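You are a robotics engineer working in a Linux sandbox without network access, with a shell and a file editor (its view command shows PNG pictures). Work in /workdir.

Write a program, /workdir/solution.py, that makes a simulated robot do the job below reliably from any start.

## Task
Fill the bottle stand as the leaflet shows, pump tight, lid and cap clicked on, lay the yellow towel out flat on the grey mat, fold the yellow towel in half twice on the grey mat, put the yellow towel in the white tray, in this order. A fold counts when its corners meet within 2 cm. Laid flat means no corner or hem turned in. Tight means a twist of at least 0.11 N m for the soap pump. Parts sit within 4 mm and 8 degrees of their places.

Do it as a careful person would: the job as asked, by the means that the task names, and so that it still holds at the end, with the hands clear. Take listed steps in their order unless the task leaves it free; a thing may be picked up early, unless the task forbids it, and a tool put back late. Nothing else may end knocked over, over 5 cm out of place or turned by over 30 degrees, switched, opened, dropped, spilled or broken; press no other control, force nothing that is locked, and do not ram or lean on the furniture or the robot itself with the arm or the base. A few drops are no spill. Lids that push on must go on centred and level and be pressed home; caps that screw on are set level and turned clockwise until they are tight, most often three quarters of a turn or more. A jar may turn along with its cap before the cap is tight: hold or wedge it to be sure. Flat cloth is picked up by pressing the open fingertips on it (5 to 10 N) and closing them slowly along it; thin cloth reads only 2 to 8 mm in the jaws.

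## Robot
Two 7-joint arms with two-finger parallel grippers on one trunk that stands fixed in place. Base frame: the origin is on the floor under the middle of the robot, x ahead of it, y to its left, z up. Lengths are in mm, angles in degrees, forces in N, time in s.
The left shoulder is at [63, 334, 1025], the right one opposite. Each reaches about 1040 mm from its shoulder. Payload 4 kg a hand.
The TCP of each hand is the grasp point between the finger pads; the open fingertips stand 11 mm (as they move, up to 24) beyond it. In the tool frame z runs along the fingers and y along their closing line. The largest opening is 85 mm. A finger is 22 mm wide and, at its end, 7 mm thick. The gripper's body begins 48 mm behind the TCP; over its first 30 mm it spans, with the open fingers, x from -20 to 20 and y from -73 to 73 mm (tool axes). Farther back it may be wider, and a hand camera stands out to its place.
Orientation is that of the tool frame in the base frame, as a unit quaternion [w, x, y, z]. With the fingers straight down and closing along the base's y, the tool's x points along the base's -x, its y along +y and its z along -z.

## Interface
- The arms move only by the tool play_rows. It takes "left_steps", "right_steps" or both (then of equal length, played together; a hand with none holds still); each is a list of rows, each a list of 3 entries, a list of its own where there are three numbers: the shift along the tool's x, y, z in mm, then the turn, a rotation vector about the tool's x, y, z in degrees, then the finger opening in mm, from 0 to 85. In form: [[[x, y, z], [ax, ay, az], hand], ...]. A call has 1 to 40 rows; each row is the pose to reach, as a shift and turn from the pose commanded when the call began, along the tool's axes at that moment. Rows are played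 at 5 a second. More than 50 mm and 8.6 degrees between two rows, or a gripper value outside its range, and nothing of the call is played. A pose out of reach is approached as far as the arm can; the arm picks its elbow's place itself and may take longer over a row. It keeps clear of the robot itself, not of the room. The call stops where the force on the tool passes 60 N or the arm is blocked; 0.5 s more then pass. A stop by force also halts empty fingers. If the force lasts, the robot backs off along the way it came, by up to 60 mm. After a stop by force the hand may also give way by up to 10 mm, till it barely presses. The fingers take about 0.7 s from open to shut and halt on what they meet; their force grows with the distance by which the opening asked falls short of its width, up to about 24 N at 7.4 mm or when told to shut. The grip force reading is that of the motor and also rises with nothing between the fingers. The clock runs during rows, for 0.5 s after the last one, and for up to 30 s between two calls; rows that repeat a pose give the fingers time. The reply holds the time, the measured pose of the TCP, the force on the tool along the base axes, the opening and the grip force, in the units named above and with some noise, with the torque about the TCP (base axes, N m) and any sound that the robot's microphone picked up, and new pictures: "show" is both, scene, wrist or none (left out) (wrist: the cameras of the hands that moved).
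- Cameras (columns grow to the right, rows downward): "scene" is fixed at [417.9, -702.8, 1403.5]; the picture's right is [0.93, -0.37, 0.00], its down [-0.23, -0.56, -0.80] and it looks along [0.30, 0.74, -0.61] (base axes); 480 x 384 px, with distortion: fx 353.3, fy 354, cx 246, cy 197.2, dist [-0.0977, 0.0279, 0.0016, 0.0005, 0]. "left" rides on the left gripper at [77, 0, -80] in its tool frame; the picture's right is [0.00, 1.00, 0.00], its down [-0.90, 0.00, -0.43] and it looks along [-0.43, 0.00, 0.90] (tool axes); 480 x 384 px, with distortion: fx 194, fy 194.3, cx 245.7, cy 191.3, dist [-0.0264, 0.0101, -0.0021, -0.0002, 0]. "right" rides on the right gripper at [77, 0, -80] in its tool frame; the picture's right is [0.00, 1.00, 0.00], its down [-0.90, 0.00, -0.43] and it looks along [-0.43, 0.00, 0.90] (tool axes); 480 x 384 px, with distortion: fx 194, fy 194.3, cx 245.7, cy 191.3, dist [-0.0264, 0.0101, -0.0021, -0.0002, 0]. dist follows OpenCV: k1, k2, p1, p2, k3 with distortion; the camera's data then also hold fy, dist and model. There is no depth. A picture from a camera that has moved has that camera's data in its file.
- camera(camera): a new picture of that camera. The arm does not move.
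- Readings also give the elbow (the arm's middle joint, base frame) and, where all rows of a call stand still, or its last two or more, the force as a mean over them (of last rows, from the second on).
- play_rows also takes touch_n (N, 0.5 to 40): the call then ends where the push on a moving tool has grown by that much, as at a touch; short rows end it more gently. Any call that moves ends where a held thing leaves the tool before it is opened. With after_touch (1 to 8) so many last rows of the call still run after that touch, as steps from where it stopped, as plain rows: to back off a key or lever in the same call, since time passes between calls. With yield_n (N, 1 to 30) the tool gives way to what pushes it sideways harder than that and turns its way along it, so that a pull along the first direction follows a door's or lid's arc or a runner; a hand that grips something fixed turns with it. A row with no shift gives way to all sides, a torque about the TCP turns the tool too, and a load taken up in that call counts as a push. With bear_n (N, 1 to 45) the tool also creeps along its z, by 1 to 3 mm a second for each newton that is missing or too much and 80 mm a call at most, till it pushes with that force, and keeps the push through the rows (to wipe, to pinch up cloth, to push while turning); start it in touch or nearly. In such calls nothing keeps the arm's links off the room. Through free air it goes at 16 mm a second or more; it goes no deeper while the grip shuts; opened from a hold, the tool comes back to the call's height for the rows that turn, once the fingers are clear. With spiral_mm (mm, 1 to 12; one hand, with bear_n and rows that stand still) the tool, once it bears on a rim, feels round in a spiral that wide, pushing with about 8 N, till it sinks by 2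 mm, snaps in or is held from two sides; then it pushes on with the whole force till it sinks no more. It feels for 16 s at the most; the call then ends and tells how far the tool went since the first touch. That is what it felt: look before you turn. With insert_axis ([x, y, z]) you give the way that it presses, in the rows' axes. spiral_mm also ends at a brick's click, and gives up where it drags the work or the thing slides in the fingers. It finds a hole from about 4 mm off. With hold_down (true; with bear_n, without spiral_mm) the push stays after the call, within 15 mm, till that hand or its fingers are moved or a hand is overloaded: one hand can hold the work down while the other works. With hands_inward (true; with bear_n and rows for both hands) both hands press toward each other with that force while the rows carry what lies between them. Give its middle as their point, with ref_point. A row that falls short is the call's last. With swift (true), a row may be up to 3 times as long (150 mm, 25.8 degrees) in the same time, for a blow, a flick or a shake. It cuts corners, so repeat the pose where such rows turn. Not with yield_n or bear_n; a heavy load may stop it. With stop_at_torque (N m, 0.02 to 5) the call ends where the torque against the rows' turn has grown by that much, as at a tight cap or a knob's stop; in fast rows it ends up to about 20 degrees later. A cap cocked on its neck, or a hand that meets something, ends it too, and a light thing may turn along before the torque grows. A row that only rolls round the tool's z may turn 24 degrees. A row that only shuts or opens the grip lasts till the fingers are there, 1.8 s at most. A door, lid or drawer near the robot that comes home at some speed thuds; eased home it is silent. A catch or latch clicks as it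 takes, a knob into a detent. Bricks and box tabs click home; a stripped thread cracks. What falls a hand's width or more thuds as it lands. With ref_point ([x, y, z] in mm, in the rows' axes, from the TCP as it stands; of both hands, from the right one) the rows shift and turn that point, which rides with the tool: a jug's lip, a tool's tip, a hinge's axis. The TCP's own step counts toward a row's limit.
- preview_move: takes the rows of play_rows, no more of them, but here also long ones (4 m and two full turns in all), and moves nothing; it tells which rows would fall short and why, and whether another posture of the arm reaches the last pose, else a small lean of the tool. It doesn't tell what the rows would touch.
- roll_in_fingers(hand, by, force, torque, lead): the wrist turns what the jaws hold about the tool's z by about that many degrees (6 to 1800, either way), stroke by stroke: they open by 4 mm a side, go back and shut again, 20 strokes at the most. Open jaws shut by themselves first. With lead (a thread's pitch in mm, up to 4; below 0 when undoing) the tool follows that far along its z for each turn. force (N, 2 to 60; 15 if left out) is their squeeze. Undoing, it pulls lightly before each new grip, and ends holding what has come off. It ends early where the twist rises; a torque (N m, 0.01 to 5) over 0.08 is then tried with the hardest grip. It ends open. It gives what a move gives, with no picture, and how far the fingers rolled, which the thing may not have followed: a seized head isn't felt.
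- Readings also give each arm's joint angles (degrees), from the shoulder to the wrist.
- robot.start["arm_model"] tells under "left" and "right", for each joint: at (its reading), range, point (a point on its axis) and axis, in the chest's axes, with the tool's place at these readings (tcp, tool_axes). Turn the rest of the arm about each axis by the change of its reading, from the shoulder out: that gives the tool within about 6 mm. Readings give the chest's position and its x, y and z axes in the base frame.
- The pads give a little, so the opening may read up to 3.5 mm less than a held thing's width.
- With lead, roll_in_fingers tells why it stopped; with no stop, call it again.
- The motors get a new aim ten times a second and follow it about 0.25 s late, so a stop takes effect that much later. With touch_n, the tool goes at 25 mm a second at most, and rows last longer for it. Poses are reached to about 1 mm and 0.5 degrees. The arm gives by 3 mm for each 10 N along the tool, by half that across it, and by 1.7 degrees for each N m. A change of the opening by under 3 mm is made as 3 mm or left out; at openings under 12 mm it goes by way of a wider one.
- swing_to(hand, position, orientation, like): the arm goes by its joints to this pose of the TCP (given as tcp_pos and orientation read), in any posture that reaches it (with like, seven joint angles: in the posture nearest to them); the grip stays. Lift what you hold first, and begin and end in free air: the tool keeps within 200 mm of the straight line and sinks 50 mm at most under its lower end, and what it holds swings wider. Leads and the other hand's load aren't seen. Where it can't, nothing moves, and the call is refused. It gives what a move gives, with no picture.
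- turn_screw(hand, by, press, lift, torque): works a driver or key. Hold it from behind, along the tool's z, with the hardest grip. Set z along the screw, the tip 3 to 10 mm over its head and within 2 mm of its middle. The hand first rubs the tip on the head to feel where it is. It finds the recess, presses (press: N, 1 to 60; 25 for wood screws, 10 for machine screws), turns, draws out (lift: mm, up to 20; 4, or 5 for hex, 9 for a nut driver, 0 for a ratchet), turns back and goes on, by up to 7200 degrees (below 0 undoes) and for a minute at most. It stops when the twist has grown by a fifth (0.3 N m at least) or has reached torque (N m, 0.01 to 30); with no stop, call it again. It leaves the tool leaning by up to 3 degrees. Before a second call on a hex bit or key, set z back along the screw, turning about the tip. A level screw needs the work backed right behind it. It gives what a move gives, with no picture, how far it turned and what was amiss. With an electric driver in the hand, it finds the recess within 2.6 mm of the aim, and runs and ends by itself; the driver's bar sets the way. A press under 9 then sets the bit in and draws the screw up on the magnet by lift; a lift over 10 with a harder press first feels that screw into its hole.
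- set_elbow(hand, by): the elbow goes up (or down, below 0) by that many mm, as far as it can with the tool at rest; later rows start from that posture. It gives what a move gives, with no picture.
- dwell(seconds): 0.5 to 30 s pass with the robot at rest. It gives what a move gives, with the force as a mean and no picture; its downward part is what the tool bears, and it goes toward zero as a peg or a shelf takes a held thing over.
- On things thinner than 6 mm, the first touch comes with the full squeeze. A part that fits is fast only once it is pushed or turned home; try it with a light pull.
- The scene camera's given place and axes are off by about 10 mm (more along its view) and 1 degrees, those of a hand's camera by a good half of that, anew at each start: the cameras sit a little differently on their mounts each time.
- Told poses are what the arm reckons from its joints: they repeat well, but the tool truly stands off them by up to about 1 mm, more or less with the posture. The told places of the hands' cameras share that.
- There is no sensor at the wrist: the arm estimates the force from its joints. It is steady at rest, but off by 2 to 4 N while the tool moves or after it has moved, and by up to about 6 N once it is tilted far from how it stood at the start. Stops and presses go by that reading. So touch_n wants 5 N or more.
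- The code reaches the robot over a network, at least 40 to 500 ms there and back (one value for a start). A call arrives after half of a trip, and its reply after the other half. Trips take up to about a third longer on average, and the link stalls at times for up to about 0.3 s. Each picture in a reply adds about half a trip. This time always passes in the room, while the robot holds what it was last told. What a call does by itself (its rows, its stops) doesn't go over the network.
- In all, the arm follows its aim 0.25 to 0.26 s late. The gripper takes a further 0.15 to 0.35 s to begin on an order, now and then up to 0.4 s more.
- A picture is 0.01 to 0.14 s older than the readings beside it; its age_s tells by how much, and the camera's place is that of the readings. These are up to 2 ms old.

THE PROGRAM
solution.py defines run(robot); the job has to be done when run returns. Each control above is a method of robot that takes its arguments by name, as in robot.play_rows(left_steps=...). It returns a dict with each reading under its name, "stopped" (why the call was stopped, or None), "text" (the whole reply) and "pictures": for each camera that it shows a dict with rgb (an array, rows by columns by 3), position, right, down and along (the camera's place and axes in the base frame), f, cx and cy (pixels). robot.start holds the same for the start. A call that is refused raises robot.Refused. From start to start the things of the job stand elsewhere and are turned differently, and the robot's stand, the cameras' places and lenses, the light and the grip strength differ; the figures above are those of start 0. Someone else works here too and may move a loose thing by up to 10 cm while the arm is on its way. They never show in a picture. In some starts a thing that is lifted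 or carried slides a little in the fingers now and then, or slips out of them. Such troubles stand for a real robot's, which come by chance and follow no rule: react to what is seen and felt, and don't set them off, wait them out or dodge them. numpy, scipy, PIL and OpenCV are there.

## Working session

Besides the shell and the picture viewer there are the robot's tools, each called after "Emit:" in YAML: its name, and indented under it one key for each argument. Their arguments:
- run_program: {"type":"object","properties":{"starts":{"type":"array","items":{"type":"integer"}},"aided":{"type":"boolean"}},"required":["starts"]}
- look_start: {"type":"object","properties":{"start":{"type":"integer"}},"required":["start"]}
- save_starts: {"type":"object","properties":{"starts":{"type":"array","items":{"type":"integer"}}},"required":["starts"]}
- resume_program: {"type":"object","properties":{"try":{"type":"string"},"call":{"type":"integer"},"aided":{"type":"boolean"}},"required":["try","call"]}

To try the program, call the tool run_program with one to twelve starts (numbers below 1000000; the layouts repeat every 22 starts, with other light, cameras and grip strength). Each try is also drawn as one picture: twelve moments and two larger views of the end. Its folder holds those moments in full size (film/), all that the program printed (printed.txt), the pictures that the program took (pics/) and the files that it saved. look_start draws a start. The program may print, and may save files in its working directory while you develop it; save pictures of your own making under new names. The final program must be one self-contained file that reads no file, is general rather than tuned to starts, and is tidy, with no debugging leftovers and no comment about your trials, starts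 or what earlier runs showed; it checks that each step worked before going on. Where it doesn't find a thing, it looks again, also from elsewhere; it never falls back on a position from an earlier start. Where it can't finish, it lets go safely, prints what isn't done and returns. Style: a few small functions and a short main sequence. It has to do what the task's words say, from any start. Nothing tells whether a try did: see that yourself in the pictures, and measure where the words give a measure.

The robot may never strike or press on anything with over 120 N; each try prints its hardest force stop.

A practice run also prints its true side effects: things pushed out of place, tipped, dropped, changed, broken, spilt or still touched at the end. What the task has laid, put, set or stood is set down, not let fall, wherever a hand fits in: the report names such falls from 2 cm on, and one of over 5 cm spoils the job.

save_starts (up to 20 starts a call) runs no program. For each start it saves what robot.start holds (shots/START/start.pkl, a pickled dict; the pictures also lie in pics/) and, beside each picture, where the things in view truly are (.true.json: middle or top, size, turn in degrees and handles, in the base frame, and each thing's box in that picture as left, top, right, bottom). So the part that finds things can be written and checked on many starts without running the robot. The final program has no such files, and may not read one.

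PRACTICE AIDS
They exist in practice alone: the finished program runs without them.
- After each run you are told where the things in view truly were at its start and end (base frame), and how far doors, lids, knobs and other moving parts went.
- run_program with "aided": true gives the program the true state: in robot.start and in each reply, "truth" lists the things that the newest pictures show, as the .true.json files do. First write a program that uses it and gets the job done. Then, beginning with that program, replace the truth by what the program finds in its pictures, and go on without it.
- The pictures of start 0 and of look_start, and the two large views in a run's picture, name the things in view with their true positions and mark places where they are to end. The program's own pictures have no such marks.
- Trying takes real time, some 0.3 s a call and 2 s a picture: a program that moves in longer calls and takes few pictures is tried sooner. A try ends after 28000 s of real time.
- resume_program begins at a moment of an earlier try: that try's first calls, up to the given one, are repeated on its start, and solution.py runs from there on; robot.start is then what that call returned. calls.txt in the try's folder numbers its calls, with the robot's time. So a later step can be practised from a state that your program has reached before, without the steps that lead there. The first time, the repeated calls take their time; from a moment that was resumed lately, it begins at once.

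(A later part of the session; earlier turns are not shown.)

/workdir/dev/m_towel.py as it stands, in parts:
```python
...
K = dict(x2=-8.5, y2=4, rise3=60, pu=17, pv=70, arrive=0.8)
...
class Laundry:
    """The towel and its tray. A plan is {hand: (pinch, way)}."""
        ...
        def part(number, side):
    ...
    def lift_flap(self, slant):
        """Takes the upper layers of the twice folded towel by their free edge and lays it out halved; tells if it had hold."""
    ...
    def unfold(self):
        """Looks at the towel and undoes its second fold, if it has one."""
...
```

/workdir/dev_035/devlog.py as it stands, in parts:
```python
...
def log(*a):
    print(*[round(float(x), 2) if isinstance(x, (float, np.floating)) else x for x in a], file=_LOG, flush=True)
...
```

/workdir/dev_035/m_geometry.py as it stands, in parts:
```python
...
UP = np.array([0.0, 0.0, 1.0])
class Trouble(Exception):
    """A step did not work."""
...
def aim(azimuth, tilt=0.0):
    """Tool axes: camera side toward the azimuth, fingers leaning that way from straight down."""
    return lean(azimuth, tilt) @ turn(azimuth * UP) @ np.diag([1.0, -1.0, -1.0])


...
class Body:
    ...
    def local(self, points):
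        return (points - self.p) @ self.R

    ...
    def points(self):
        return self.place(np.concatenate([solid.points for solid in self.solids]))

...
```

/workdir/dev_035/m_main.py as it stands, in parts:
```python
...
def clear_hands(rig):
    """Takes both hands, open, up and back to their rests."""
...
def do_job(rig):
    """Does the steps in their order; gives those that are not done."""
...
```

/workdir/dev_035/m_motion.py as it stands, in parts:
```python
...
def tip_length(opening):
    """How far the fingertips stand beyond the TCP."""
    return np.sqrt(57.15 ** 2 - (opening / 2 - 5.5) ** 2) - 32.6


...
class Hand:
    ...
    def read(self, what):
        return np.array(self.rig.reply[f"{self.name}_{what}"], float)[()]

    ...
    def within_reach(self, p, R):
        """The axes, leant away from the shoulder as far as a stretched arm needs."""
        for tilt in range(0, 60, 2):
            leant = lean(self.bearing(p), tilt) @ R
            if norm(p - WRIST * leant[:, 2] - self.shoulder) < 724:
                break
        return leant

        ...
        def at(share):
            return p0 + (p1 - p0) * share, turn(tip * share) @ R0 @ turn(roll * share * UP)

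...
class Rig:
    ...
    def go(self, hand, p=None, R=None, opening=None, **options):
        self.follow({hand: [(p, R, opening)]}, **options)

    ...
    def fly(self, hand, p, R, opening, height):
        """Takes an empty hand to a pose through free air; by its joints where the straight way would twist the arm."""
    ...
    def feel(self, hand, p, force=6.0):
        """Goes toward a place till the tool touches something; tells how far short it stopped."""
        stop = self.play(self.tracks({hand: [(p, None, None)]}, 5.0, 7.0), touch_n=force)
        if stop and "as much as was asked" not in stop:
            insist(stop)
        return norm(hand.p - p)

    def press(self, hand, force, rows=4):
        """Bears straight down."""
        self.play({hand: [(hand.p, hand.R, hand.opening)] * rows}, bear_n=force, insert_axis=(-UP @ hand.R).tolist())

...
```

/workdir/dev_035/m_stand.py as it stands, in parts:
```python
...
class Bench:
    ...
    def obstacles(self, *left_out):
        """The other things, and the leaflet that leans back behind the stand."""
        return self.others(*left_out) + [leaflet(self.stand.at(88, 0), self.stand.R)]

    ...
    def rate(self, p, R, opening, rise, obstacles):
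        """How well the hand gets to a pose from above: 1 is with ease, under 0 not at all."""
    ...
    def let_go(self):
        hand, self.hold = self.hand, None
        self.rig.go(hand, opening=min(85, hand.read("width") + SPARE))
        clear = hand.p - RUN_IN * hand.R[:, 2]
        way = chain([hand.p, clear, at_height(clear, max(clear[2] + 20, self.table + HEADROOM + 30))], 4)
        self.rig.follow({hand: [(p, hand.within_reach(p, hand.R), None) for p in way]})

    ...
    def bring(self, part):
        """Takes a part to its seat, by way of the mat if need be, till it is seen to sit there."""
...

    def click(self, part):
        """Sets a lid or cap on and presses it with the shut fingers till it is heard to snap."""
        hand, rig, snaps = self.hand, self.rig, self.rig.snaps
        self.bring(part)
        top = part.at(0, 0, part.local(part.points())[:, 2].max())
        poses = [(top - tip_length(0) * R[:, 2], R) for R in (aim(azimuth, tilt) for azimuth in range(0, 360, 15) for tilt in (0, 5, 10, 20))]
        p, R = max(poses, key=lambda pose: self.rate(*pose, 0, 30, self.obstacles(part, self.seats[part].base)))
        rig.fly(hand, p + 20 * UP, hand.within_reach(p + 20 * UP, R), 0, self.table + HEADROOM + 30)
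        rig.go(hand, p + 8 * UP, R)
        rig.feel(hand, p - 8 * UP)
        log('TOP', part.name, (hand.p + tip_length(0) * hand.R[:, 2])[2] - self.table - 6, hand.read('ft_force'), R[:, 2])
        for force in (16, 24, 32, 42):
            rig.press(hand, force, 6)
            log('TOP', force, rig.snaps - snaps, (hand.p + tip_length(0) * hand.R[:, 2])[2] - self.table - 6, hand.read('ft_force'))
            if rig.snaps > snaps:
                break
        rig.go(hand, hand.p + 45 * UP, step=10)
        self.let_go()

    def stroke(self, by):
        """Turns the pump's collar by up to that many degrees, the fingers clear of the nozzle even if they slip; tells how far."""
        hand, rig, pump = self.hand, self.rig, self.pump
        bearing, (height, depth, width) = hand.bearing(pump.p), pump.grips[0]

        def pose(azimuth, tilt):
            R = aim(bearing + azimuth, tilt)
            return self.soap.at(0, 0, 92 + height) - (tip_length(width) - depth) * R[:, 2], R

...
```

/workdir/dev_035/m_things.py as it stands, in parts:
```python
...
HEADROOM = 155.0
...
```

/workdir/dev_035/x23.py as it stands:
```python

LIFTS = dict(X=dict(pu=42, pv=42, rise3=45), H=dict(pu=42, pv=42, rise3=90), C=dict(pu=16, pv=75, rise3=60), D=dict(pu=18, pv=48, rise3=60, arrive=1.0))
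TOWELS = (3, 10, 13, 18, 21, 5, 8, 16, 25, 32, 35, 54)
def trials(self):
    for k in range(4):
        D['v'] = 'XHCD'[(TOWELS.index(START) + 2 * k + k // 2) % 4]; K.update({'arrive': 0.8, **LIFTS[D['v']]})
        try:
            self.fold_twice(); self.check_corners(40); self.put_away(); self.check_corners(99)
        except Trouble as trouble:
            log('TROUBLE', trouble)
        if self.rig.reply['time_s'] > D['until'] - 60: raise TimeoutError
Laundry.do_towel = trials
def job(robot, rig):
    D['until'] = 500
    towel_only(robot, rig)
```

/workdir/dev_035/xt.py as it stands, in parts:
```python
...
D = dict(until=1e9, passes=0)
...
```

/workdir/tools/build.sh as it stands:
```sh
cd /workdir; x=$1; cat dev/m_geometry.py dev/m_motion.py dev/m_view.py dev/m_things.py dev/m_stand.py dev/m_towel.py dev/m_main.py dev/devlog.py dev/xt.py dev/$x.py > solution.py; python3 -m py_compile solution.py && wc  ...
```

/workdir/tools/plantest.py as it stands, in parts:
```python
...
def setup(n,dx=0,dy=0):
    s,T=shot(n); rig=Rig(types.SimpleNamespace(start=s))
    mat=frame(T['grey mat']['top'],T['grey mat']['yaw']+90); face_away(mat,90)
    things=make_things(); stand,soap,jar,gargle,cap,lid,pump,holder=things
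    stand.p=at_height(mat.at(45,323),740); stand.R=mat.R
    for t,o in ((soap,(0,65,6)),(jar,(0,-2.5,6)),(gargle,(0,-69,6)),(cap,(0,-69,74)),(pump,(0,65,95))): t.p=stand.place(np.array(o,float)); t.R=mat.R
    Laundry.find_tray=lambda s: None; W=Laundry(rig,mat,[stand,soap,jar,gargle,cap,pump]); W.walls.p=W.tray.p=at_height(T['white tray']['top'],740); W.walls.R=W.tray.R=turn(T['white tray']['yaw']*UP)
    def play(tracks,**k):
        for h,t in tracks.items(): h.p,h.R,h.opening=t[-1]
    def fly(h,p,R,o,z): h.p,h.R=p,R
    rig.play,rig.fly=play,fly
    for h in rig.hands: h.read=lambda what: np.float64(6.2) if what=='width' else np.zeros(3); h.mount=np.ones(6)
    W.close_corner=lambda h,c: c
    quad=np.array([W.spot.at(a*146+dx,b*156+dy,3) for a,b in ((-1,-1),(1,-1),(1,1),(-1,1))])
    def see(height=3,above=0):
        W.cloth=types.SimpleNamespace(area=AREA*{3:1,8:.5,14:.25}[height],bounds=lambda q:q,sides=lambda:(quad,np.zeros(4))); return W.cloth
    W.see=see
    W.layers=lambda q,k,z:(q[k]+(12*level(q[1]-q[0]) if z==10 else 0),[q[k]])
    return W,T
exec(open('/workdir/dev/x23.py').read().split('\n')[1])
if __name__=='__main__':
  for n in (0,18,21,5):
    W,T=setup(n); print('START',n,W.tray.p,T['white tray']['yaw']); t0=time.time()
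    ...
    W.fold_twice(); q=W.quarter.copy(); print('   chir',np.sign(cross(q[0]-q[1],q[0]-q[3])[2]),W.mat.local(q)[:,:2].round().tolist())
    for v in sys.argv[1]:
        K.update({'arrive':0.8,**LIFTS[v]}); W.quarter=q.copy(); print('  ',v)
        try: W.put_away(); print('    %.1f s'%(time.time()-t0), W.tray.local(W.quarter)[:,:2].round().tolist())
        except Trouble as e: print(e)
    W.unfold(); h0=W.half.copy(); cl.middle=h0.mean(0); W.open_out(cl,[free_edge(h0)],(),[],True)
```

```bash
cd /workdir && python3 - <<'E'
s=open('dev/m_stand.py').read()
a=s.index('    def click(self, part):'); b=s.index('    def stroke(self, by):')
s=s[:a]+'''    def press_home(self, part, snaps):
        """Presses a lid or cap with the shut fingers, harder and harder till more than that many snaps have been heard."""
        hand, rig = self.hand, self.rig
        top = part.at(0, 0, part.local(part.points())[:, 2].max())
        poses = [(top - tip_length(0) * R[:, 2], R) for R in (aim(azimuth, tilt) for azimuth in range(0, 360, 15) for tilt in (0, 5, 10, 20))]
        p, R = max(poses, key=lambda pose: self.rate(*pose, 0, 30, self.obstacles(part, self.seats[part].base)))
        rig.fly(hand, p + 20 * UP, hand.within_reach(p + 20 * UP, R), 0, self.table + HEADROOM + 30)
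        rig.go(hand, p + 8 * UP, R)
        rig.feel(hand, p - 8 * UP)
        log('TOP', part.name, (hand.p + tip_length(0) * hand.R[:, 2])[2] - self.table - 6, hand.read('ft_force'), R[:, 2])
        for force in (16, 24, 32, 42):
            rig.press(hand, force, 6)
            log('TOP', force, rig.snaps - snaps, (hand.p + tip_length(0) * hand.R[:, 2])[2] - self.table - 6, hand.read('ft_force'))
            if rig.snaps > snaps:
                break
        rig.go(hand, hand.p + 45 * UP, step=10)
        self.let_go()

    def click(self, part):
        """Sets a lid or cap on and presses it till it is heard to snap."""
        snaps = self.rig.snaps
        for _ in range(3):
            self.bring(part)
            self.press_home(part, snaps)
            if self.rig.snaps > snaps:
                return
        raise Trouble("no click was heard")

'''+s[b:]
open('dev/m_stand.py','w').write(s)
s=open('tools/plantest.py').read()
s=s.replace("exec(open('/workdir/dev/x23.py').read().split('\\n')[1])\n","")
s=s.replace("for v in sys.argv[1]:\n        K.update({'arrive':0.8,**LIFTS[v]}); W.quarter","for v in 'C':\n        W.quarter")
s=s.replace("W.unfold(); h0","W.lift_flap(-3.5); h0").replace("np.float64(6.2)","np.float64(6.2)")
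open('tools/plantest.py','w').write(s)
open('dev/x24.py','w').write('''
def job(robot, rig):
    D['until'] = 960
    _init = Laundry.__init__
    def init(self, *a):
        log('BOTTLES', rig.reply['time_s']); _init(self, *a)
    Laundry.__init__ = init
    log('UNDONE', do_job(rig), rig.reply['time_s']); clear_hands(rig)
''')
E
python3 tools/plantest.py 2>&1 | cut -c1-200; sh tools/build.sh x24; cat dev/m_motion.py
```

```text
START 0 [ 632. -280.  740.] -87.0
    PLAN fold 0.328 -3.6817828054395054 [('left', 86, 0, 0, 8), ('right', 89, 0, 0, 18)]
    PLAN lay 3.9 0.30343014963306064 [[846.0, -76.0], [846.0, 236.0]] [('right', -179, True, [819.0, -39.0, 777.0]), ('left', -1, True, [822.0, 197.0, 777.0])]
    PLAN fold 0.32800000000000007 -3.9297970084568825 [('left', 86, 0, 0, 8), ('right', -91, 0, 0, 18)]
    PLAN fold 0.3087683491884392 -89.27362649863204 [('left', 1, 8, 30, 23)]
   chir -1.0 [[135.0, -169.0], [-15.0, -166.0], [-15.0, -10.0], [133.0, -12.0]]
   C
    PLAN slide 0.336 right 30 16 102 -1.0 [8, 4, 0, 0, 0, 0]
    PLAN tray 0.4 right -87 0 -7 [628.0, -341.0, 775.0]
    4.8 s [[-79.0, 77.0], [71.0, 80.0], [78.0, -76.0], [-70.0, -81.0]]
    PLAN unfold 0.3840115569565699 0.31200000000000006 ['right'] [[625.0, 233.0], [625.0, -67.0]]
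    PLAN lay 4.1 0.3892 [[625.0, 233.0], [625.0, -67.0]] [('left', 0, True, [573.0, 190.0, 775.0]), ('right', 0, True, [573.0, -30.0, 775.0])]
START 18 [ 182. -719.  740.] -138.0
    PLAN fold -0.05448219711612197 -136.40574926104634 [('left', -46, 12, 0, 31), ('right', 132, 0, 0, 0)]
    PLAN lay 4.0 0.27199999999999996 [[277.0, -504.0], [484.0, -711.0]] [('left', -90, False, [314.0, -489.0, 776.0]), ('right', 45, True, [476.0, -662.0, 775.0])]
    PLAN fold -0.04160649656484926 -135.83094922603516 [('left', -46, 12, 0, 31), ('right', -49, 0, 0, 0)]
    PLAN fold 0.3694714147053664 135.77553002226207 [('right', -134, 8, 30, 0)]
   chir -1.0 [[-167.0, -155.0], [-163.0, 5.0], [-17.0, 5.0], [-19.0, -153.0]]
   C
    PLAN slide 0.4 right 0 0 -179 -1.0 [0, 0, 0, 0, 0, 0]
    PLAN tray 0.4 right -138 0 -2 [131.0, -761.0, 775.0]
    5.2 s [[-82.0, 73.0], [78.0, 73.0], [81.0, -72.0], [-77.0, -74.0]]
    PLAN unfold 0.4556298770204598 0.386 ['right'] [[546.0, -336.0], [334.0, -548.0]]
    PLAN lay 3.85 0.27199999999999996 [[546.0, -336.0], [334.0, -548.0]] [('left', -46, True, [319.0, -497.0, 774.0]), ('right', -45, True, [479.0, -665.0, 775.0])]
START 21 [ 197. -708.  740.] -137.0
    PLAN fold -0.07041159531839748 -136.40574926104634 [('left', -46, 12, 0, 31), ('right', -48, 0, 0, 0)]
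    PLAN lay 4.0 0.27199999999999996 [[277.0, -504.0], [484.0, -711.0]] [('left', -90, False, [314.0, -489.0, 776.0]), ('right', 45, True, [476.0, -662.0, 775.0])]
    PLAN fold -0.08096167956485942 -135.83094922603516 [('left', -46, 12, 0, 31), ('right', -49, 0, 0, 0)]
    PLAN fold 0.3694714147053664 135.77553002226207 [('right', -134, 8, 30, 0)]
   chir -1.0 [[-167.0, -155.0], [-163.0, 5.0], [-17.0, 5.0], [-19.0, -153.0]]
   C
    PLAN slide 0.4 right 0 0 -178 -1.0 [0, 0, 0, 0, 0, 0]
    PLAN tray 0.4 right -137 0 -2 [147.0, -751.0, 775.0]
    5.5 s [[-82.0, 73.0], [78.0, 73.0], [81.0, -72.0], [-77.0, -74.0]]
    PLAN unfold 0.4559620781767668 0.386 ['right'] [[546.0, -336.0], [334.0, -548.0]]
    PLAN lay 3.85 0.27199999999999996 [[546.0, -336.0], [334.0, -548.0]] [('left', -46, True, [319.0, -497.0, 774.0]), ('right', -45, True, [479.0, -665.0, 775.0])]
START 5 [ 626. -435.  740.] -91.0
    PLAN fold 0.32 1.497587739017516 [('left', -89, 0, 0, 20), ('right', 94, 0, 0, 8)]
    PLAN lay 3.9 0.31200000000000006 [[846.0, -256.0], [846.0, 56.0]] [('right', 1, True, [822.0, -217.0, 777.0]), ('left', 179, True, [819.0, 20.0, 777.0])]
    PLAN fold 0.32000000000000006 0.8849863709671133 [('left', -89, 0, 0, 20), ('right', 94, 0, 0, 8)]
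    PLAN fold 0.30405855775112994 89.27362649863204 [('right', -1, 9, 30, 24)]
   chir 1.0 [[135.0, 170.0], [-15.0, 166.0], [-15.0, 10.0], [133.0, 12.0]]
   C
    PLAN slide 0.35200000000000004 right 30 12 80 1.0 [4, 0, 0, 0, 0, 0]
    PLAN tray 0.4 right -91 0 4 [632.0, -496.0, 775.0]
    5.0 s [[-82.0, -73.0], [68.0, -83.0], [81.0, 73.0], [-67.0, 84.0]]
    PLAN unfold 0.4537205661305495 0.386 ['right'] [[625.0, -253.0], [625.0, 47.0]]
    PLAN lay 4.1 0.3892 [[625.0, 47.0], [625.0, -253.0]] [('left', 0, True, [573.0, 10.0, 775.0]), ('right', 0, True, [573.0, -210.0, 775.0])]
2082 solution.py

# ---------------------------------------------------------------- arms

UPPER_ARM, FOREARM, WRIST = 420.8, 314.4, 309.5


def tip_length(opening):
    """How far the fingertips stand beyond the TCP."""
    return np.sqrt(57.15 ** 2 - (opening / 2 - 5.5) ** 2) - 32.6


@lru_cache(None)
def finger_shape(opening):
    """Points on the outside of one finger and of its knuckle, in tool axes."""
    y, tip, shut = opening / 2, tip_length(opening), 1 - opening / 85
    finger = chain([(11, y, tip - 40), (11, y, tip), (11, y + 7, tip), (11, y + 13, tip - 40)], 5)
    knuckle = chain([(19, 0, -48), (19, 12, -48), (19, y + 2, tip - 44), (11, y + 13, tip - 37), (14, y + 33, tip - 48),
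                     (14, 73 - 8 * shut, 24 * shut - 87), (20, 38, -95)], 4)
    return [np.concatenate([part * (x, 1, 1) for x in (-1, 0, 1)]) for part in (finger, knuckle)]


@lru_cache(None)
def hand_shape(opening):
    """Points on the outside of the gripper and its camera, in tool axes."""
    parts = [part * (1, side, 1) for part in finger_shape(opening) for side in (-1, 1)]
    for spans in (((-55, -30), (-18, 18), (-115, -78)), ((60, 97), (-20, 20), (-115, -80)), ((35, 80), (-45, 45), (-160, -130))):
        parts.append(block(*(np.linspace(*span, 4) for span in spans)))
    return np.concatenate([*parts, drum((38, -78), (42, -120), (46, -170), (46, -220), step=30)])


@lru_cache(None)
def finger_solids(opening):
    return [Solid(part * (1, side, 1)) for part in finger_shape(opening) for side in (-1, 1)]


def hand_points(p, R, opening):
    return p + hand_shape(round(opening)) @ R.T


def insist(stop):
    """Makes trouble of a move that stopped."""
    if stop:
        raise (OutOfReach if stop == "out of reach" else Trouble)(f"a move stopped: {stop}")


class Hand:
    """One arm: where its tool is, what it reads and what it can reach."""

    def __init__(self, rig, name):
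        self.rig, self.name = rig, name
        start = rig.reply
        model = start["arm_model"][name]
        self.shoulder = start["chest position"] + np.array(model["point"][1]) @ start["chest axes"]
        self.base_sign = np.sign(model["axis"][0][2])
        self.roll_sign = np.sign(np.dot(model["axis"][6], model["tool_axes"][2]))
        self.opening = min(85.0, self.read("width"))
        self.p, self.R = self.pose()
        picture = start["pictures"][name]
        self.camera = (picture["position"] - self.p) @ self.R
        self.camera_axes = self.R.T @ np.array([picture[axis] for axis in ("right", "down", "along")]).T
        self.mount, self.gain = np.zeros(6), np.ones(3)
        outward = 15 * np.sign(self.shoulder[1])
        self.rest = self.shoulder + 400 * toward(outward) + 10 * UP, aim(outward, 10)

    def read(self, what):
        return np.array(self.rig.reply[f"{self.name}_{what}"], float)[()]

    def pose(self):
        return self.read("tcp_pos"), Rotation.from_quat(np.roll(self.read("orientation"), -1)).as_matrix()

    def bearing(self, point):
        return heading(point - self.shoulder)

    def posture(self, p, R):
        """Stretch, wrist bend, roll of the last joint, roll of forearm plus tool, and the elbow at its highest."""
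        wrist = p - WRIST * R[:, 2]
        stretch = norm(wrist - self.shoulder)
        line = (wrist - self.shoulder) / stretch
        along = min(UPPER_ARM, (stretch ** 2 + UPPER_ARM ** 2 - FOREARM ** 2) / (2 * stretch))
        side = unit([-line[1], line[0], 0])
        elbow = self.shoulder + along * line + np.sqrt(UPPER_ARM ** 2 - along ** 2) * unit(UP - line[2] * line)
        fore = unit(wrist - elbow)
        hinge = cross(fore, R[:, 2])
        hinge = hinge * np.sign(hinge @ side) + 0.15 * side
        carried = swing_between(fore, R[:, 2]) @ side
        last, whole = (np.degrees(np.arctan2(-v @ R[:, 0], -v @ R[:, 1])) for v in (hinge, carried))
        return stretch, angle_between(fore, R[:, 2]), last, whole, elbow

    def ease(self, p, R, least_bend=0.0):
        """Room to the nearest limit of the arm: 1 is comfortable, under 0 out of reach."""
        stretch, bend, last, whole, _ = self.posture(p, R)
        return min((731 - stretch) / 40, (stretch - 300) / 40, (114 - bend) / 15, 1 + (bend - least_bend) / 20,
                   (170 - max(abs(last), abs(whole))) / 30, 1.0)

    def twisted(self):
        joints = self.read("joint angles")
        return joints[5] < 5 or abs(joints[4]) > 110

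    def within_reach(self, p, R):
        """The axes, leant away from the shoulder as far as a stretched arm needs."""
        for tilt in range(0, 60, 2):
            leant = lean(self.bearing(p), tilt) @ R
            if norm(p - WRIST * leant[:, 2] - self.shoulder) < 724:
                break
        return leant

    def spine(self, p, R):
        """Points along the middle of the arm."""
        return chain([self.shoulder, self.posture(p, R)[4], p - WRIST * R[:, 2], p - 150 * R[:, 2]], 8)

    def line(self, start, end):
        """The straight way between two poses, rolling the way round that the last joint allows, and its turn."""
        (p0, R0), (p1, R1) = start[:2], end[:2]
        tip = turn_of(swing_between(R0[:, 2], R1[:, 2]))
        roll = turn_of((turn(tip) @ R0).T @ R1)[2]

        def at(share):
            return p0 + (p1 - p0) * share, turn(tip * share) @ R0 @ turn(roll * share * UP)

        if abs(roll) + norm(tip) > 20:
            rolls = [self.posture(*at(share))[3] for share in np.linspace(0, 1, 9)]
            roll -= 360 * np.round(np.unwrap(rolls, period=360)[-1] / 360)
        return at, np.hypot(roll, norm(tip))


class Rig:
    """The robot, with its newest readings and moves in the base frame."""

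    def __init__(self, robot):
        self.robot, self.reply, self.snaps = robot, robot.start, 0
        self.hands = self.left, self.right = Hand(self, "left"), Hand(self, "right")

    def other(self, hand):
        return self.right if hand is self.left else self.left

    def nearest(self, point):
        return min(self.hands, key=lambda hand: norm(hand.shoulder - point))

    def play(self, tracks, **options):
        """Plays {hand: [(place, axes, opening), ...]}; tells why it stopped, or None."""
        for first in range(0, max(1, len(next(iter(tracks.values()))) - 1), 39):
            rows = {h.name + "_steps": [[((p - h.p) @ h.R).tolist(), turn_of(h.R.T @ R).tolist(), float(g)]
                                        for p, R, g in track[first:first + 40]] for h, track in tracks.items()}
            try:
                self.reply = self.robot.play_rows(**rows, **options)
            except self.robot.Refused as refusal:
                raise Trouble(f"a move was refused: {refusal}") from refusal
            self.snaps += "snap" in self.reply["text"]
            stop = self.reply["stopped"] or ("out of reach" if "short by" in self.reply["text"] else None)
            for hand, track in tracks.items():
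                hand.p, hand.R, hand.opening = *hand.pose(), track[first:first + 40][-1][2]
            if stop:
                return stop
        return None

    def tracks(self, ways, step, swing):
        """Rows through {hand: [(place, axes, opening), ...]}; None keeps a value."""
        tracks = {hand: [(hand.p, hand.R, hand.opening)] for hand in ways}
        for goals in zip(*ways.values()):
            legs, count = {}, 1
            for hand, goal in zip(ways, goals):
                last = tracks[hand][-1]
                goal = [old if new is None else new for new, old in zip(goal, last)]
                at, turned = hand.line(last, goal)
                legs[hand] = at, goal[2]
                count = max(count, int(np.ceil(max(norm(goal[0] - last[0]) / step, turned / swing))))
            for hand, (at, opening) in legs.items():
                tracks[hand] += [(*at(k / count), opening) for k in range(1, count + 1)]
        return {hand: track[1:] for hand, track in tracks.items()}

    def follow(self, ways, step=40.0, swing=7.0, **options):
        """Moves through way points; any stop is trouble."""
        insist(self.play(self.tracks(ways, step, swing), **options))

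    def go(self, hand, p=None, R=None, opening=None, **options):
        self.follow({hand: [(p, R, opening)]}, **options)

    def travel(self, goals, height):
        """Takes {hand: (place, axes, opening)} there through free air at a safe height, and lets the arms settle."""
        ways = {}
        for hand, (p, R, opening) in goals.items():
            rise, over = at_height(hand.p, max(hand.p[2], height)), at_height(p, max(p[2], height))
            ways[hand] = [(rise, hand.R, None), (over, R, opening), (p, R, None), (p, R, None)]
        tracks = {hand: [(p, hand.within_reach(p, R), g) for p, R, g in track[:-2]] + track[-2:]
                  for hand, track in self.tracks(ways, 75.0, 15.0).items()}
        insist(self.play(tracks, swift=True))

    def fly(self, hand, p, R, opening, height):
        """Takes an empty hand to a pose through free air; by its joints where the straight way would twist the arm."""
        at = hand.line((at_height(hand.p, max(hand.p[2], height)), hand.R), (at_height(p, max(p[2], height)), R))[0]
        if not hand.twisted() and all(hand.ease(q, hand.within_reach(q, axes), 30) > 0 for q, axes in map(at, np.linspace(0.1, 0.9, 9))):
            with suppress(OutOfReach):
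                return self.travel({hand: (p, R, opening)}, height)
        rise, over = (at_height(q, max(q[2], height + 60)) for q in (hand.p, p))
        with suppress(OutOfReach):
            self.go(hand, rise, hand.within_reach(rise, hand.R), opening)
        self.swing(hand, over, hand.within_reach(over, R))
        self.travel({hand: (p, R, opening)}, p[2])

    def feel(self, hand, p, force=6.0):
        """Goes toward a place till the tool touches something; tells how far short it stopped."""
        stop = self.play(self.tracks({hand: [(p, None, None)]}, 5.0, 7.0), touch_n=force)
        if stop and "as much as was asked" not in stop:
            insist(stop)
        return norm(hand.p - p)

    def press(self, hand, force, rows=4):
        """Bears straight down."""
        self.play({hand: [(hand.p, hand.R, hand.opening)] * rows}, bear_n=force, insert_axis=(-UP @ hand.R).tolist())

    def swing(self, hand, p, R):
        """Goes to a pose by the joints, ending with the elbow up; by way of its rest where there is no other."""
        _, bend, last, _, elbow = hand.posture(p, R)
        upper, wrist = elbow - hand.shoulder, p - WRIST * R[:, 2]
        like = [hand.base_sign * heading(upper), angle_between(upper, UP), 0, angle_between(upper, wrist - elbow),
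                0, bend, hand.roll_sign * last]
        goal = dict(position=np.asarray(p, float).tolist(), orientation=np.roll(Rotation.from_matrix(R).as_quat(), 1).tolist())
        for attempt in range(4):
            with suppress(self.robot.Refused):
                self.reply = self.robot.swing_to(hand=hand.name, **goal, **({"like": np.array(like).tolist()} if attempt < 3 else {}))
                hand.p, hand.R = hand.pose()
                return
            with suppress(OutOfReach):
                self.go(hand, hand.rest[0] + 50 * attempt * UP, hand.rest[1])
        raise OutOfReach("the arm finds no way")
```

Emit:
run_program:
  starts: [100,101,102,103,104,105,106,107,108,109,110,115]
  aided: true

```text
start 100: the program ran to its end; ended at 946 s after 440 calls; force stops 0; side effects: none; picture: runs/036_start100/film.png
truly, at the start (base frame, mm): soap bottle middle [557.0, 549.0, 791.0], turned 27.0 degrees; freshener jar middle [706.0, 628.0, 767.0], turned -137.0 degrees; gargle bottle middle [675.0, 358.0, 784.0], turned -102.0 degrees; soap pump middle [656.0, 474.0, 764.0], turned 114.0 degrees; vented lid middle [541.0, 412.0, 749.0], turned -80.0 degrees; dosing cap middle [500.0, 335.0, 752.0], turned 142.0 degrees; yellow towel middle [877.0, -195.0, 760.0], its own corners [[849.0, -217.0, 743.0], [896.0, -289.0, 743.0], [902.0, -82.0, 748.0], [737.0, -127.0, 773.0]], 35% lying open; grey mat top [715.0, 90.0, 744.0], turned -90.0 degrees; white tray top [637.0, -245.0, 744.0], turned -86.0 degrees; white tray middle [637.0, -245.0, 752.0], turned -86.0 degrees
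truly, at the end (base frame, mm): soap bottle middle [761.0, 478.0, 797.0], turned -92.0 degrees; freshener jar middle [762.0, 411.0, 773.0], turned -86.0 degrees; gargle bottle middle [761.0, 344.0, 790.0], turned -91.0 degrees; soap pump middle [752.0, 478.0, 818.0], turned -91.0 degrees; vented lid middle [762.0, 411.0, 802.0], turned -91.0 degrees; dosing cap middle [761.0, 344.0, 825.0], turned 141.0 degrees; yellow towel middle [631.0, -243.0, 762.0], its own corners [[683.0, -167.0, 752.0], [678.0, -173.0, 747.0], [677.0, -161.0, 765.0], [691.0, -158.0, 756.0]], 23% lying open; grey mat top [715.0, 90.0, 744.0], turned -90.0 degrees; white tray top [637.0, -245.0, 744.0], turned -86.0 degrees; pump holder middle [656.0, 446.0, 791.0], turned -84.0 degrees

start 101: the program ran to its end; ended at 1015 s after 490 calls; force stops 0; side effects: none; picture: runs/036_start101/film.png
truly, at the start (base frame, mm): soap bottle middle [732.0, 566.0, 791.0], turned 163.0 degrees; freshener jar middle [636.0, 527.0, 767.0], turned -73.0 degrees; gargle bottle middle [529.0, 321.0, 784.0], turned -83.0 degrees; soap pump middle [633.0, 380.0, 752.0], turned 160.0 degrees; vented lid middle [535.0, 403.0, 749.0], turned -63.0 degrees; dosing cap middle [544.0, 491.0, 752.0], turned -68.0 degrees; yellow towel middle [917.0, -173.0, 758.0], its own corners [[895.0, -190.0, 743.0], [928.0, -275.0, 745.0], [980.0, -51.0, 745.0], [783.0, -84.0, 747.0]], 37% lying open; grey mat top [715.0, 90.0, 744.0], turned -90.0 degrees; white tray top [634.0, -249.0, 744.0], turned -87.0 degrees; pump holder middle [672.0, 355.0, 791.0], turned -96.0 degrees; white tray middle [634.0, -249.0, 752.0], turned -87.0 degrees
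truly, at the end (base frame, mm): soap bottle middle [760.0, 478.0, 797.0], turned -92.0 degrees; freshener jar middle [759.0, 410.0, 773.0], turned -90.0 degrees; gargle bottle middle [760.0, 344.0, 790.0], turned -88.0 degrees; soap pump middle [751.0, 478.0, 818.0], turned -92.0 degrees; vented lid middle [759.0, 410.0, 801.0], turned 92.0 degrees; dosing cap middle [760.0, 344.0, 825.0], turned -69.0 degrees; yellow towel middle [724.0, 81.0, 750.0], its own corners [[843.0, -67.0, 748.0], [604.0, -72.0, 748.0], [618.0, 244.0, 747.0], [843.0, 224.0, 754.0]], 76% lying open; grey mat top [715.0, 90.0, 744.0], turned -90.0 degrees; white tray top [634.0, -249.0, 744.0], turned -87.0 degrees; pump holder middle [672.0, 355.0, 791.0], turned -96.0 degrees; white tray middle [634.0, -249.0, 752.0], turned -87.0 degrees; bottle stand middle [760.0, 413.0, 753.0], turned -90.0 degrees
Trying again: a move stopped: stopped in row 11 (left hand): the held thing left the tool; the commanded pose is now the measured one.
Trying again: the corners of the first fold do not meet.

start 102: the program ran to its end; ended at 1033 s after 489 calls; force stops 0; side effects: none; picture: runs/036_start102/film.png
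truly, at the start (base frame, mm): soap bottle middle [716.0, 580.0, 791.0], turned -30.0 degrees; freshener jar middle [602.0, 571.0, 767.0], turned -112.0 degrees; gargle bottle middle [674.0, 338.0, 784.0], turned -87.0 degrees; soap pump middle [641.0, 454.0, 752.0], turned -179.0 degrees; vented lid middle [545.0, 434.0, 749.0], turned -53.0 degrees; dosing cap middle [580.0, 341.0, 752.0], turned 131.0 degrees; yellow towel middle [934.0, -191.0, 760.0], its own corners [[894.0, -226.0, 743.0], [979.0, -285.0, 743.0], [978.0, -50.0, 745.0], [804.0, -179.0, 743.0]], 34% lying open; grey mat top [715.0, 90.0, 744.0], turned -90.0 degrees; white tray top [636.0, -261.0, 744.0], turned -89.0 degrees; white tray middle [636.0, -261.0, 752.0], turned -89.0 degrees; pump holder middle [633.0, 431.0, 791.0], turned -95.0 degrees; bottle stand middle [760.0, 413.0, 753.0], turned -90.0 degrees
truly, at the end (base frame, mm): soap bottle middle [761.0, 478.0, 797.0], turned -91.0 degrees; freshener jar middle [761.0, 411.0, 773.0], turned -88.0 degrees; gargle bottle middle [761.0, 345.0, 790.0], turned -91.0 degrees; soap pump middle [752.0, 478.0, 818.0], turned -91.0 degrees; vented lid middle [761.0, 411.0, 801.0], turned 89.0 degrees; dosing cap middle [761.0, 345.0, 826.0], turned -124.0 degrees; yellow towel middle [633.0, -257.0, 761.0], its own corners [[696.0, -189.0, 751.0], [691.0, -199.0, 747.0], [686.0, -179.0, 761.0], [697.0, -175.0, 748.0]], 24% lying open; grey mat top [715.0, 90.0, 744.0], turned -90.0 degrees; white tray top [636.0, -261.0, 744.0], turned -89.0 degrees; pump holder middle [633.0, 431.0, 791.0], turned -95.0 degrees

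start 103: the program ran to its end; ended at 946 s after 451 calls; force stops 0; side effects: none; picture: runs/036_start103/film.png
truly, at the start (base frame, mm): soap bottle middle [648.0, 523.0, 791.0], turned 113.0 degrees; freshener jar middle [566.0, 438.0, 767.0], turned -88.0 degrees; gargle bottle middle [678.0, 332.0, 784.0], turned -67.0 degrees; soap pump middle [518.0, 513.0, 752.0], turned 130.0 degrees; vented lid middle [493.0, 349.0, 749.0], turned 165.0 degrees; dosing cap middle [568.0, 343.0, 752.0], turned -56.0 degrees; yellow towel middle [923.0, -159.0, 759.0], its own corners [[872.0, -180.0, 743.0], [920.0, -248.0, 743.0], [1024.0, -45.0, 746.0], [814.0, -82.0, 747.0]], 36% lying open; grey mat top [715.0, 90.0, 744.0], turned -90.0 degrees; white tray top [645.0, -245.0, 744.0], turned -90.0 degrees; pump holder middle [655.0, 410.0, 791.0], turned -90.0 degrees; white tray middle [645.0, -245.0, 752.0], turned -90.0 degrees
truly, at the end (base frame, mm): soap bottle middle [761.0, 478.0, 797.0], turned -92.0 degrees; freshener jar middle [761.0, 410.0, 773.0], turned -89.0 degrees; gargle bottle middle [760.0, 344.0, 790.0], turned -89.0 degrees; soap pump middle [752.0, 478.0, 818.0], turned -91.0 degrees; vented lid middle [761.0, 410.0, 801.0], turned 90.0 degrees; dosing cap middle [760.0, 344.0, 825.0], turned 76.0 degrees; yellow towel middle [636.0, -243.0, 760.0], its own corners [[557.0, -175.0, 752.0], [570.0, -169.0, 762.0], [601.0, -169.0, 747.0], [559.0, -177.0, 747.0]], 25% lying open; grey mat top [715.0, 90.0, 744.0], turned -90.0 degrees; white tray top [645.0, -245.0, 744.0], turned -90.0 degrees; pump holder middle [655.0, 410.0, 791.0], turned -90.0 degrees
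Trying again: the soap bottle has moved.

start 104: the program ran to its end; ended at 997 s after 476 calls; force stops 0; side effects: none; picture: runs/036_start104/film.png
truly, at the start (base frame, mm): soap bottle middle [646.0, 610.0, 791.0], turned -53.0 degrees; freshener jar middle [560.0, 464.0, 767.0], turned -85.0 degrees; gargle bottle middle [682.0, 491.0, 784.0], turned -82.0 degrees; soap pump middle [649.0, 333.0, 759.0], turned 47.0 degrees; vented lid middle [544.0, 585.0, 749.0], turned -47.0 degrees; dosing cap middle [534.0, 382.0, 752.0], turned -116.0 degrees; yellow towel middle [901.0, -219.0, 758.0], its own corners [[878.0, -246.0, 743.0], [927.0, -320.0, 744.0], [959.0, -92.0, 745.0], [749.0, -146.0, 744.0]], 36% lying open; grey mat top [715.0, 90.0, 744.0], turned -90.0 degrees; white tray top [625.0, -278.0, 744.0], turned -89.0 degrees; pump holder middle [655.0, 410.0, 791.0], turned -90.0 degrees; white tray middle [625.0, -278.0, 752.0], turned -89.0 degrees; bottle stand middle [760.0, 413.0, 753.0], turned -90.0 degrees
truly, at the end (base frame, mm): soap bottle middle [771.0, 446.0, 797.0], turned -92.0 degrees; freshener jar middle [771.0, 378.0, 773.0], turned -93.0 degrees; gargle bottle middle [771.0, 312.0, 790.0], turned -91.0 degrees; soap pump middle [762.0, 446.0, 818.0], turned -91.0 degrees; vented lid middle [771.0, 378.0, 801.0], turned 89.0 degrees; dosing cap middle [771.0, 312.0, 825.0], turned -117.0 degrees; yellow towel middle [702.0, 76.0, 747.0], its own corners [[554.0, -75.0, 747.0], [845.0, -85.0, 747.0], [850.0, 228.0, 757.0], [561.0, 237.0, 748.0]], 100% lying open; grey mat top [715.0, 90.0, 744.0], turned -90.0 degrees; white tray top [625.0, -278.0, 744.0], turned -89.0 degrees; pump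 holder middle [656.0, 411.0, 791.0], turned -87.0 degrees; white tray middle [625.0, -278.0, 752.0], turned -89.0 degrees; bottle stand middle [771.0, 381.0, 753.0], turned -90.0 degrees
Trying again: the bottle stand has moved.
Trying again: the soap bottle has moved.
Trying again: a move stopped: stopped in row 22 (left hand): the arm was blocked (hand on something outside); the commanded pose is now the measured one.

start 105: the program ran to its end; ended at 967 s after 465 calls; force stops 0; side effects: none; picture: runs/036_start105/film.png
truly, at the start (base frame, mm): soap bottle middle [530.0, 563.0, 791.0], turned 77.0 degrees; freshener jar middle [631.0, 609.0, 767.0], turned -130.0 degrees; gargle bottle middle [645.0, 325.0, 784.0], turned -101.0 degrees; soap pump middle [640.0, 455.0, 752.0], turned -109.0 degrees; vented lid middle [565.0, 410.0, 749.0], turned -90.0 degrees; dosing cap middle [580.0, 324.0, 752.0], turned 136.0 degrees; yellow towel middle [919.0, -212.0, 760.0], its own corners [[880.0, -228.0, 743.0], [949.0, -308.0, 743.0], [981.0, -76.0, 745.0], [789.0, -167.0, 743.0]], 35% lying open; grey mat top [715.0, 90.0, 744.0], turned -90.0 degrees; white tray top [636.0, -281.0, 744.0], turned -93.0 degrees; pump holder middle [655.0, 410.0, 791.0], turned -90.0 degrees; white tray middle [636.0, -281.0, 752.0], turned -93.0 degrees; bottle stand middle [760.0, 413.0, 753.0], turned -90.0 degrees
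truly, at the end (base frame, mm): soap bottle middle [761.0, 478.0, 797.0], turned -92.0 degrees; freshener jar middle [760.0, 410.0, 773.0], turned -92.0 degrees; gargle bottle middle [761.0, 344.0, 790.0], turned -91.0 degrees; soap pump middle [752.0, 478.0, 818.0], turned -91.0 degrees; vented lid middle [760.0, 410.0, 801.0], turned 91.0 degrees; dosing cap middle [761.0, 344.0, 825.0], turned 138.0 degrees; yellow towel middle [644.0, 82.0, 750.0], its own corners [[777.0, -78.0, 748.0], [590.0, -70.0, 747.0], [567.0, 241.0, 748.0], [783.0, 238.0, 750.0]], 81% lying open; grey mat top [715.0, 90.0, 744.0], turned -90.0 degrees; white tray top [636.0, -281.0, 744.0], turned -93.0 degrees; pump holder middle [655.0, 410.0, 791.0], turned -90.0 degrees; white tray middle [636.0, -281.0, 752.0], turned -93.0 degrees; bottle stand middle [761.0, 413.0, 753.0], turned -90.0 degrees
Trying again: the corners of the first fold do not meet.

start 106: the program ran to its end; ended at 1039 s after 525 calls; force stops 0; side effects: none; picture: runs/036_start106/film.png
truly, at the start (base frame, mm): soap bottle middle [870.0, -208.0, 791.0], turned 21.0 degrees; freshener jar middle [721.0, -88.0, 767.0], turned 125.0 degrees; gargle bottle middle [628.0, -300.0, 784.0], turned -141.0 degrees; soap pump middle [662.0, -124.0, 752.0], turned -132.0 degrees; vented lid middle [548.0, -178.0, 749.0], turned -21.0 degrees; dosing cap middle [583.0, -250.0, 752.0], turned -177.0 degrees; yellow towel middle [468.0, -842.0, 758.0], its own corners [[424.0, -835.0, 743.0], [402.0, -918.0, 743.0], [593.0, -803.0, 743.0], [414.0, -684.0, 749.0]], 41% lying open; grey mat top [499.0, -513.0, 744.0], turned -135.0 degrees; white tray top [182.0, -719.0, 744.0], turned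 -138.0 degrees; pump holder middle [679.0, -192.0, 791.0], turned -140.0 degrees; bottle stand middle [759.0, -316.0, 753.0], turned -135.0 degrees; white tray middle [182.0, -719.0, 752.0], turned -138.0 degrees
truly, at the end (base frame, mm): soap bottle middle [805.0, -269.0, 797.0], turned -134.0 degrees; freshener jar middle [758.0, -318.0, 773.0], turned -136.0 degrees; gargle bottle middle [711.0, -364.0, 790.0], turned -138.0 degrees; soap pump middle [798.0, -263.0, 824.0], turned -133.0 degrees; vented lid middle [758.0, -318.0, 801.0], turned -136.0 degrees; dosing cap middle [711.0, -364.0, 825.0], turned 78.0 degrees; yellow towel middle [456.0, -502.0, 749.0], its own corners [[457.0, -294.0, 752.0], [669.0, -500.0, 748.0], [469.0, -700.0, 749.0], [255.0, -500.0, 755.0]], 93% lying open; grey mat top [499.0, -513.0, 744.0], turned -135.0 degrees; white tray top [182.0, -719.0, 744.0], turned -138.0 degrees; white tray middle [182.0, -719.0, 752.0], turned -138.0 degrees
Trying again: a move stopped: stopped in row 10 (right hand): the held thing left the tool; the commanded pose is now the measured one.
Trying again: the fingers missed a layer of the towel.

start 107: the program ran to its end; ended at 859 s after 414 calls; force stops 0; side effects: none; picture: runs/036_start107/film.png
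truly, at the start (base frame, mm): soap bottle middle [667.0, 559.0, 791.0], turned -116.0 degrees; freshener jar middle [540.0, 500.0, 767.0], turned -96.0 degrees; gargle bottle middle [671.0, 332.0, 784.0], turned -96.0 degrees; soap pump middle [605.0, 427.0, 752.0], turned -4.0 degrees; vented lid middle [524.0, 411.0, 749.0], turned 173.0 degrees; dosing cap middle [553.0, 327.0, 752.0], turned -105.0 degrees; yellow towel middle [943.0, -173.0, 757.0], its own corners [[919.0, -194.0, 743.0], [948.0, -277.0, 744.0], [1008.0, -65.0, 743.0], [793.0, -104.0, 745.0]], 40% lying open; grey mat top [715.0, 90.0, 744.0], turned -90.0 degrees; white tray top [626.0, -237.0, 744.0], turned -87.0 degrees; pump holder middle [655.0, 410.0, 791.0], turned -90.0 degrees; bottle stand middle [760.0, 413.0, 753.0], turned -90.0 degrees; white tray middle [626.0, -237.0, 752.0], turned -87.0 degrees
truly, at the end (base frame, mm): soap bottle middle [761.0, 478.0, 797.0], turned -92.0 degrees; freshener jar middle [760.0, 410.0, 773.0], turned -92.0 degrees; gargle bottle middle [761.0, 343.0, 790.0], turned -91.0 degrees; soap pump middle [751.0, 478.0, 818.0], turned -91.0 degrees; vented lid middle [760.0, 410.0, 801.0], turned 87.0 degrees; dosing cap middle [761.0, 343.0, 825.0], turned 149.0 degrees; yellow towel middle [620.0, -237.0, 764.0], its own corners [[679.0, -160.0, 748.0], [644.0, -157.0, 747.0], [674.0, -163.0, 772.0], [684.0, -157.0, 753.0]], 21% lying open; grey mat top [715.0, 90.0, 744.0], turned -90.0 degrees; white tray top [626.0, -238.0, 744.0], turned -87.0 degrees; pump holder middle [655.0, 410.0, 791.0], turned -90.0 degrees

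start 108: the program ran to its end; ended at 1008 s after 446 calls; force stops 0; side effects: none; picture: runs/036_start108/film.png
truly, at the start (base frame, mm): soap bottle middle [664.0, 638.0, 791.0], turned -83.0 degrees; freshener jar middle [527.0, 492.0, 767.0], turned -163.0 degrees; gargle bottle middle [520.0, 322.0, 784.0], turned -77.0 degrees; soap pump middle [642.0, 420.0, 752.0], turned -58.0 degrees; vented lid middle [622.0, 496.0, 749.0], turned -159.0 degrees; dosing cap middle [651.0, 317.0, 752.0], turned 21.0 degrees; yellow towel middle [914.0, -174.0, 758.0], its own corners [[890.0, -198.0, 743.0], [932.0, -279.0, 744.0], [967.0, -53.0, 743.0], [771.0, -91.0, 749.0]], 37% lying open; grey mat top [715.0, 90.0, 744.0], turned -90.0 degrees; white tray top [640.0, -234.0, 744.0], turned -89.0 degrees; pump holder middle [659.0, 419.0, 791.0], turned -90.0 degrees; white tray middle [640.0, -234.0, 752.0], turned -89.0 degrees; bottle stand middle [760.0, 413.0, 753.0], turned -90.0 degrees
truly, at the end (base frame, mm): soap bottle middle [761.0, 478.0, 797.0], turned -92.0 degrees; freshener jar middle [762.0, 410.0, 773.0], turned -92.0 degrees; gargle bottle middle [760.0, 344.0, 790.0], turned -87.0 degrees; soap pump middle [752.0, 478.0, 818.0], turned -92.0 degrees; vented lid middle [762.0, 410.0, 801.0], turned 85.0 degrees; dosing cap middle [760.0, 344.0, 825.0], turned 22.0 degrees; yellow towel middle [730.0, 71.0, 749.0], its own corners [[594.0, 223.0, 748.0], [850.0, 231.0, 748.0], [845.0, -78.0, 747.0], [599.0, -87.0, 758.0]], 86% lying open; grey mat top [715.0, 90.0, 744.0], turned -90.0 degrees; white tray top [640.0, -234.0, 744.0], turned -89.0 degrees; white tray middle [640.0, -234.0, 752.0], turned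 -89.0 degrees; pump holder middle [659.0, 419.0, 791.0], turned -90.0 degrees; bottle stand middle [761.0, 413.0, 753.0], turned -90.0 degrees
Trying again: the towel's corners do not meet.

start 109: the program ran to its end; ended at 1006 s after 441 calls; force stops 0; side effects: none; picture: runs/036_start109/film.png
truly, at the start (base frame, mm): soap bottle middle [703.0, -115.0, 791.0], turned 159.0 degrees; freshener jar middle [627.0, -170.0, 767.0], turned -114.0 degrees; gargle bottle middle [905.0, -186.0, 784.0], turned -131.0 degrees; soap pump middle [739.0, -181.0, 752.0], turned 41.0 degrees; vented lid middle [635.0, -296.0, 749.0], turned -168.0 degrees; dosing cap middle [577.0, -244.0, 752.0], turned 150.0 degrees; yellow towel middle [436.0, -889.0, 759.0], its own corners [[386.0, -865.0, 743.0], [368.0, -952.0, 743.0], [582.0, -913.0, 745.0], [446.0, -743.0, 743.0]], 36% lying open; grey mat top [499.0, -513.0, 744.0], turned -135.0 degrees; white tray top [197.0, -708.0, 744.0], turned -137.0 degrees; pump holder middle [694.0, -234.0, 791.0], turned -131.0 degrees; white tray middle [197.0, -708.0, 752.0], turned -137.0 degrees
truly, at the end (base frame, mm): soap bottle middle [805.0, -269.0, 797.0], turned -133.0 degrees; freshener jar middle [756.0, -317.0, 773.0], turned -135.0 degrees; gargle bottle middle [711.0, -365.0, 790.0], turned -135.0 degrees; soap pump middle [798.0, -263.0, 824.0], turned -130.0 degrees; vented lid middle [756.0, -317.0, 801.0], turned 45.0 degrees; dosing cap middle [711.0, -365.0, 825.0], turned 106.0 degrees; yellow towel middle [493.0, -489.0, 747.0], its own corners [[288.0, -495.0, 747.0], [486.0, -707.0, 747.0], [699.0, -481.0, 750.0], [497.0, -272.0, 748.0]], 96% lying open; grey mat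 top [499.0, -513.0, 744.0], turned -135.0 degrees; white tray top [197.0, -708.0, 744.0], turned -137.0 degrees; white tray middle [197.0, -708.0, 752.0], turned -137.0 degrees

start 110: the program ran to its end; ended at 980 s after 476 calls; force stops 0; side effects: none; picture: runs/036_start110/film.png
truly, at the start (base frame, mm): soap bottle middle [667.0, 529.0, 791.0], turned -99.0 degrees; freshener jar middle [548.0, 472.0, 767.0], turned 105.0 degrees; gargle bottle middle [617.0, 323.0, 784.0], turned 79.0 degrees; soap pump middle [675.0, 447.0, 763.0], turned -154.0 degrees; vented lid middle [633.0, 634.0, 749.0], turned 169.0 degrees; dosing cap middle [539.0, 321.0, 752.0], turned -68.0 degrees; yellow towel middle [925.0, -164.0, 758.0], its own corners [[898.0, -189.0, 743.0], [948.0, -261.0, 743.0], [961.0, -50.0, 743.0], [773.0, -96.0, 748.0]], 39% lying open; grey mat top [715.0, 90.0, 744.0], turned -90.0 degrees; white tray top [632.0, -280.0, 744.0], turned -87.0 degrees; pump holder middle [655.0, 410.0, 791.0], turned -90.0 degrees; white tray middle [632.0, -280.0, 752.0], turned -87.0 degrees; bottle stand middle [760.0, 413.0, 753.0], turned -90.0 degrees
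truly, at the end (base frame, mm): soap bottle middle [760.0, 478.0, 797.0], turned -92.0 degrees; freshener jar middle [759.0, 411.0, 773.0], turned -91.0 degrees; gargle bottle middle [759.0, 343.0, 790.0], turned -91.0 degrees; soap pump middle [751.0, 478.0, 818.0], turned -92.0 degrees; vented lid middle [759.0, 411.0, 801.0], turned 90.0 degrees; dosing cap middle [760.0, 343.0, 826.0], turned -70.0 degrees; yellow towel middle [624.0, -274.0, 764.0], its own corners [[681.0, -197.0, 750.0], [653.0, -194.0, 747.0], [677.0, -199.0, 771.0], [688.0, -196.0, 754.0]], 21% lying open; grey mat top [715.0, 90.0, 744.0], turned -90.0 degrees; white tray top [632.0, -280.0, 744.0], turned -87.0 degrees; pump holder middle [655.0, 410.0, 791.0], turned -90.0 degrees
Trying again: the dosing cap has moved.

start 115: the program ran to its end; ended at 1115 s after 473 calls; force stops 0; side effects: none; picture: runs/036_start115/film.png
truly, at the start (base frame, mm): soap bottle middle [637.0, 380.0, 791.0], turned 61.0 degrees; freshener jar middle [591.0, 291.0, 767.0], turned -81.0 degrees; gargle bottle middle [621.0, 130.0, 784.0], turned -76.0 degrees; soap pump middle [508.0, 372.0, 752.0], turned 103.0 degrees; vented lid middle [541.0, 189.0, 749.0], turned -83.0 degrees; dosing cap middle [539.0, 113.0, 752.0], turned -142.0 degrees; yellow towel middle [944.0, -442.0, 759.0], its own corners [[912.0, -443.0, 743.0], [939.0, -536.0, 743.0], [1068.0, -354.0, 744.0], [847.0, -320.0, 744.0]], 39% lying open; grey mat top [715.0, -110.0, 744.0], turned -90.0 degrees; white tray top [626.0, -435.0, 744.0], turned -91.0 degrees; white tray middle [626.0, -435.0, 752.0], turned -91.0 degrees; pump holder middle [655.0, 210.0, 791.0], turned -90.0 degrees
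truly, at the end (base frame, mm): soap bottle middle [761.0, 278.0, 797.0], turned -92.0 degrees; freshener jar middle [761.0, 210.0, 773.0], turned -90.0 degrees; gargle bottle middle [761.0, 144.0, 790.0], turned -90.0 degrees; soap pump middle [751.0, 278.0, 818.0], turned -91.0 degrees; vented lid middle [761.0, 210.0, 801.0], turned -91.0 degrees; dosing cap middle [761.0, 144.0, 825.0], turned -142.0 degrees; yellow towel middle [626.0, -434.0, 757.0], its own corners [[549.0, -359.0, 760.0], [566.0, -358.0, 767.0], [560.0, -360.0, 748.0], [552.0, -361.0, 753.0]], 27% lying open; grey mat top [715.0, -110.0, 744.0], turned -90.0 degrees; white tray top [626.0, -435.0, 744.0], turned -91.0 degrees; white tray middle [626.0, -435.0, 752.0], turned -91.0 degrees
Trying again: the vented lid has moved.
```

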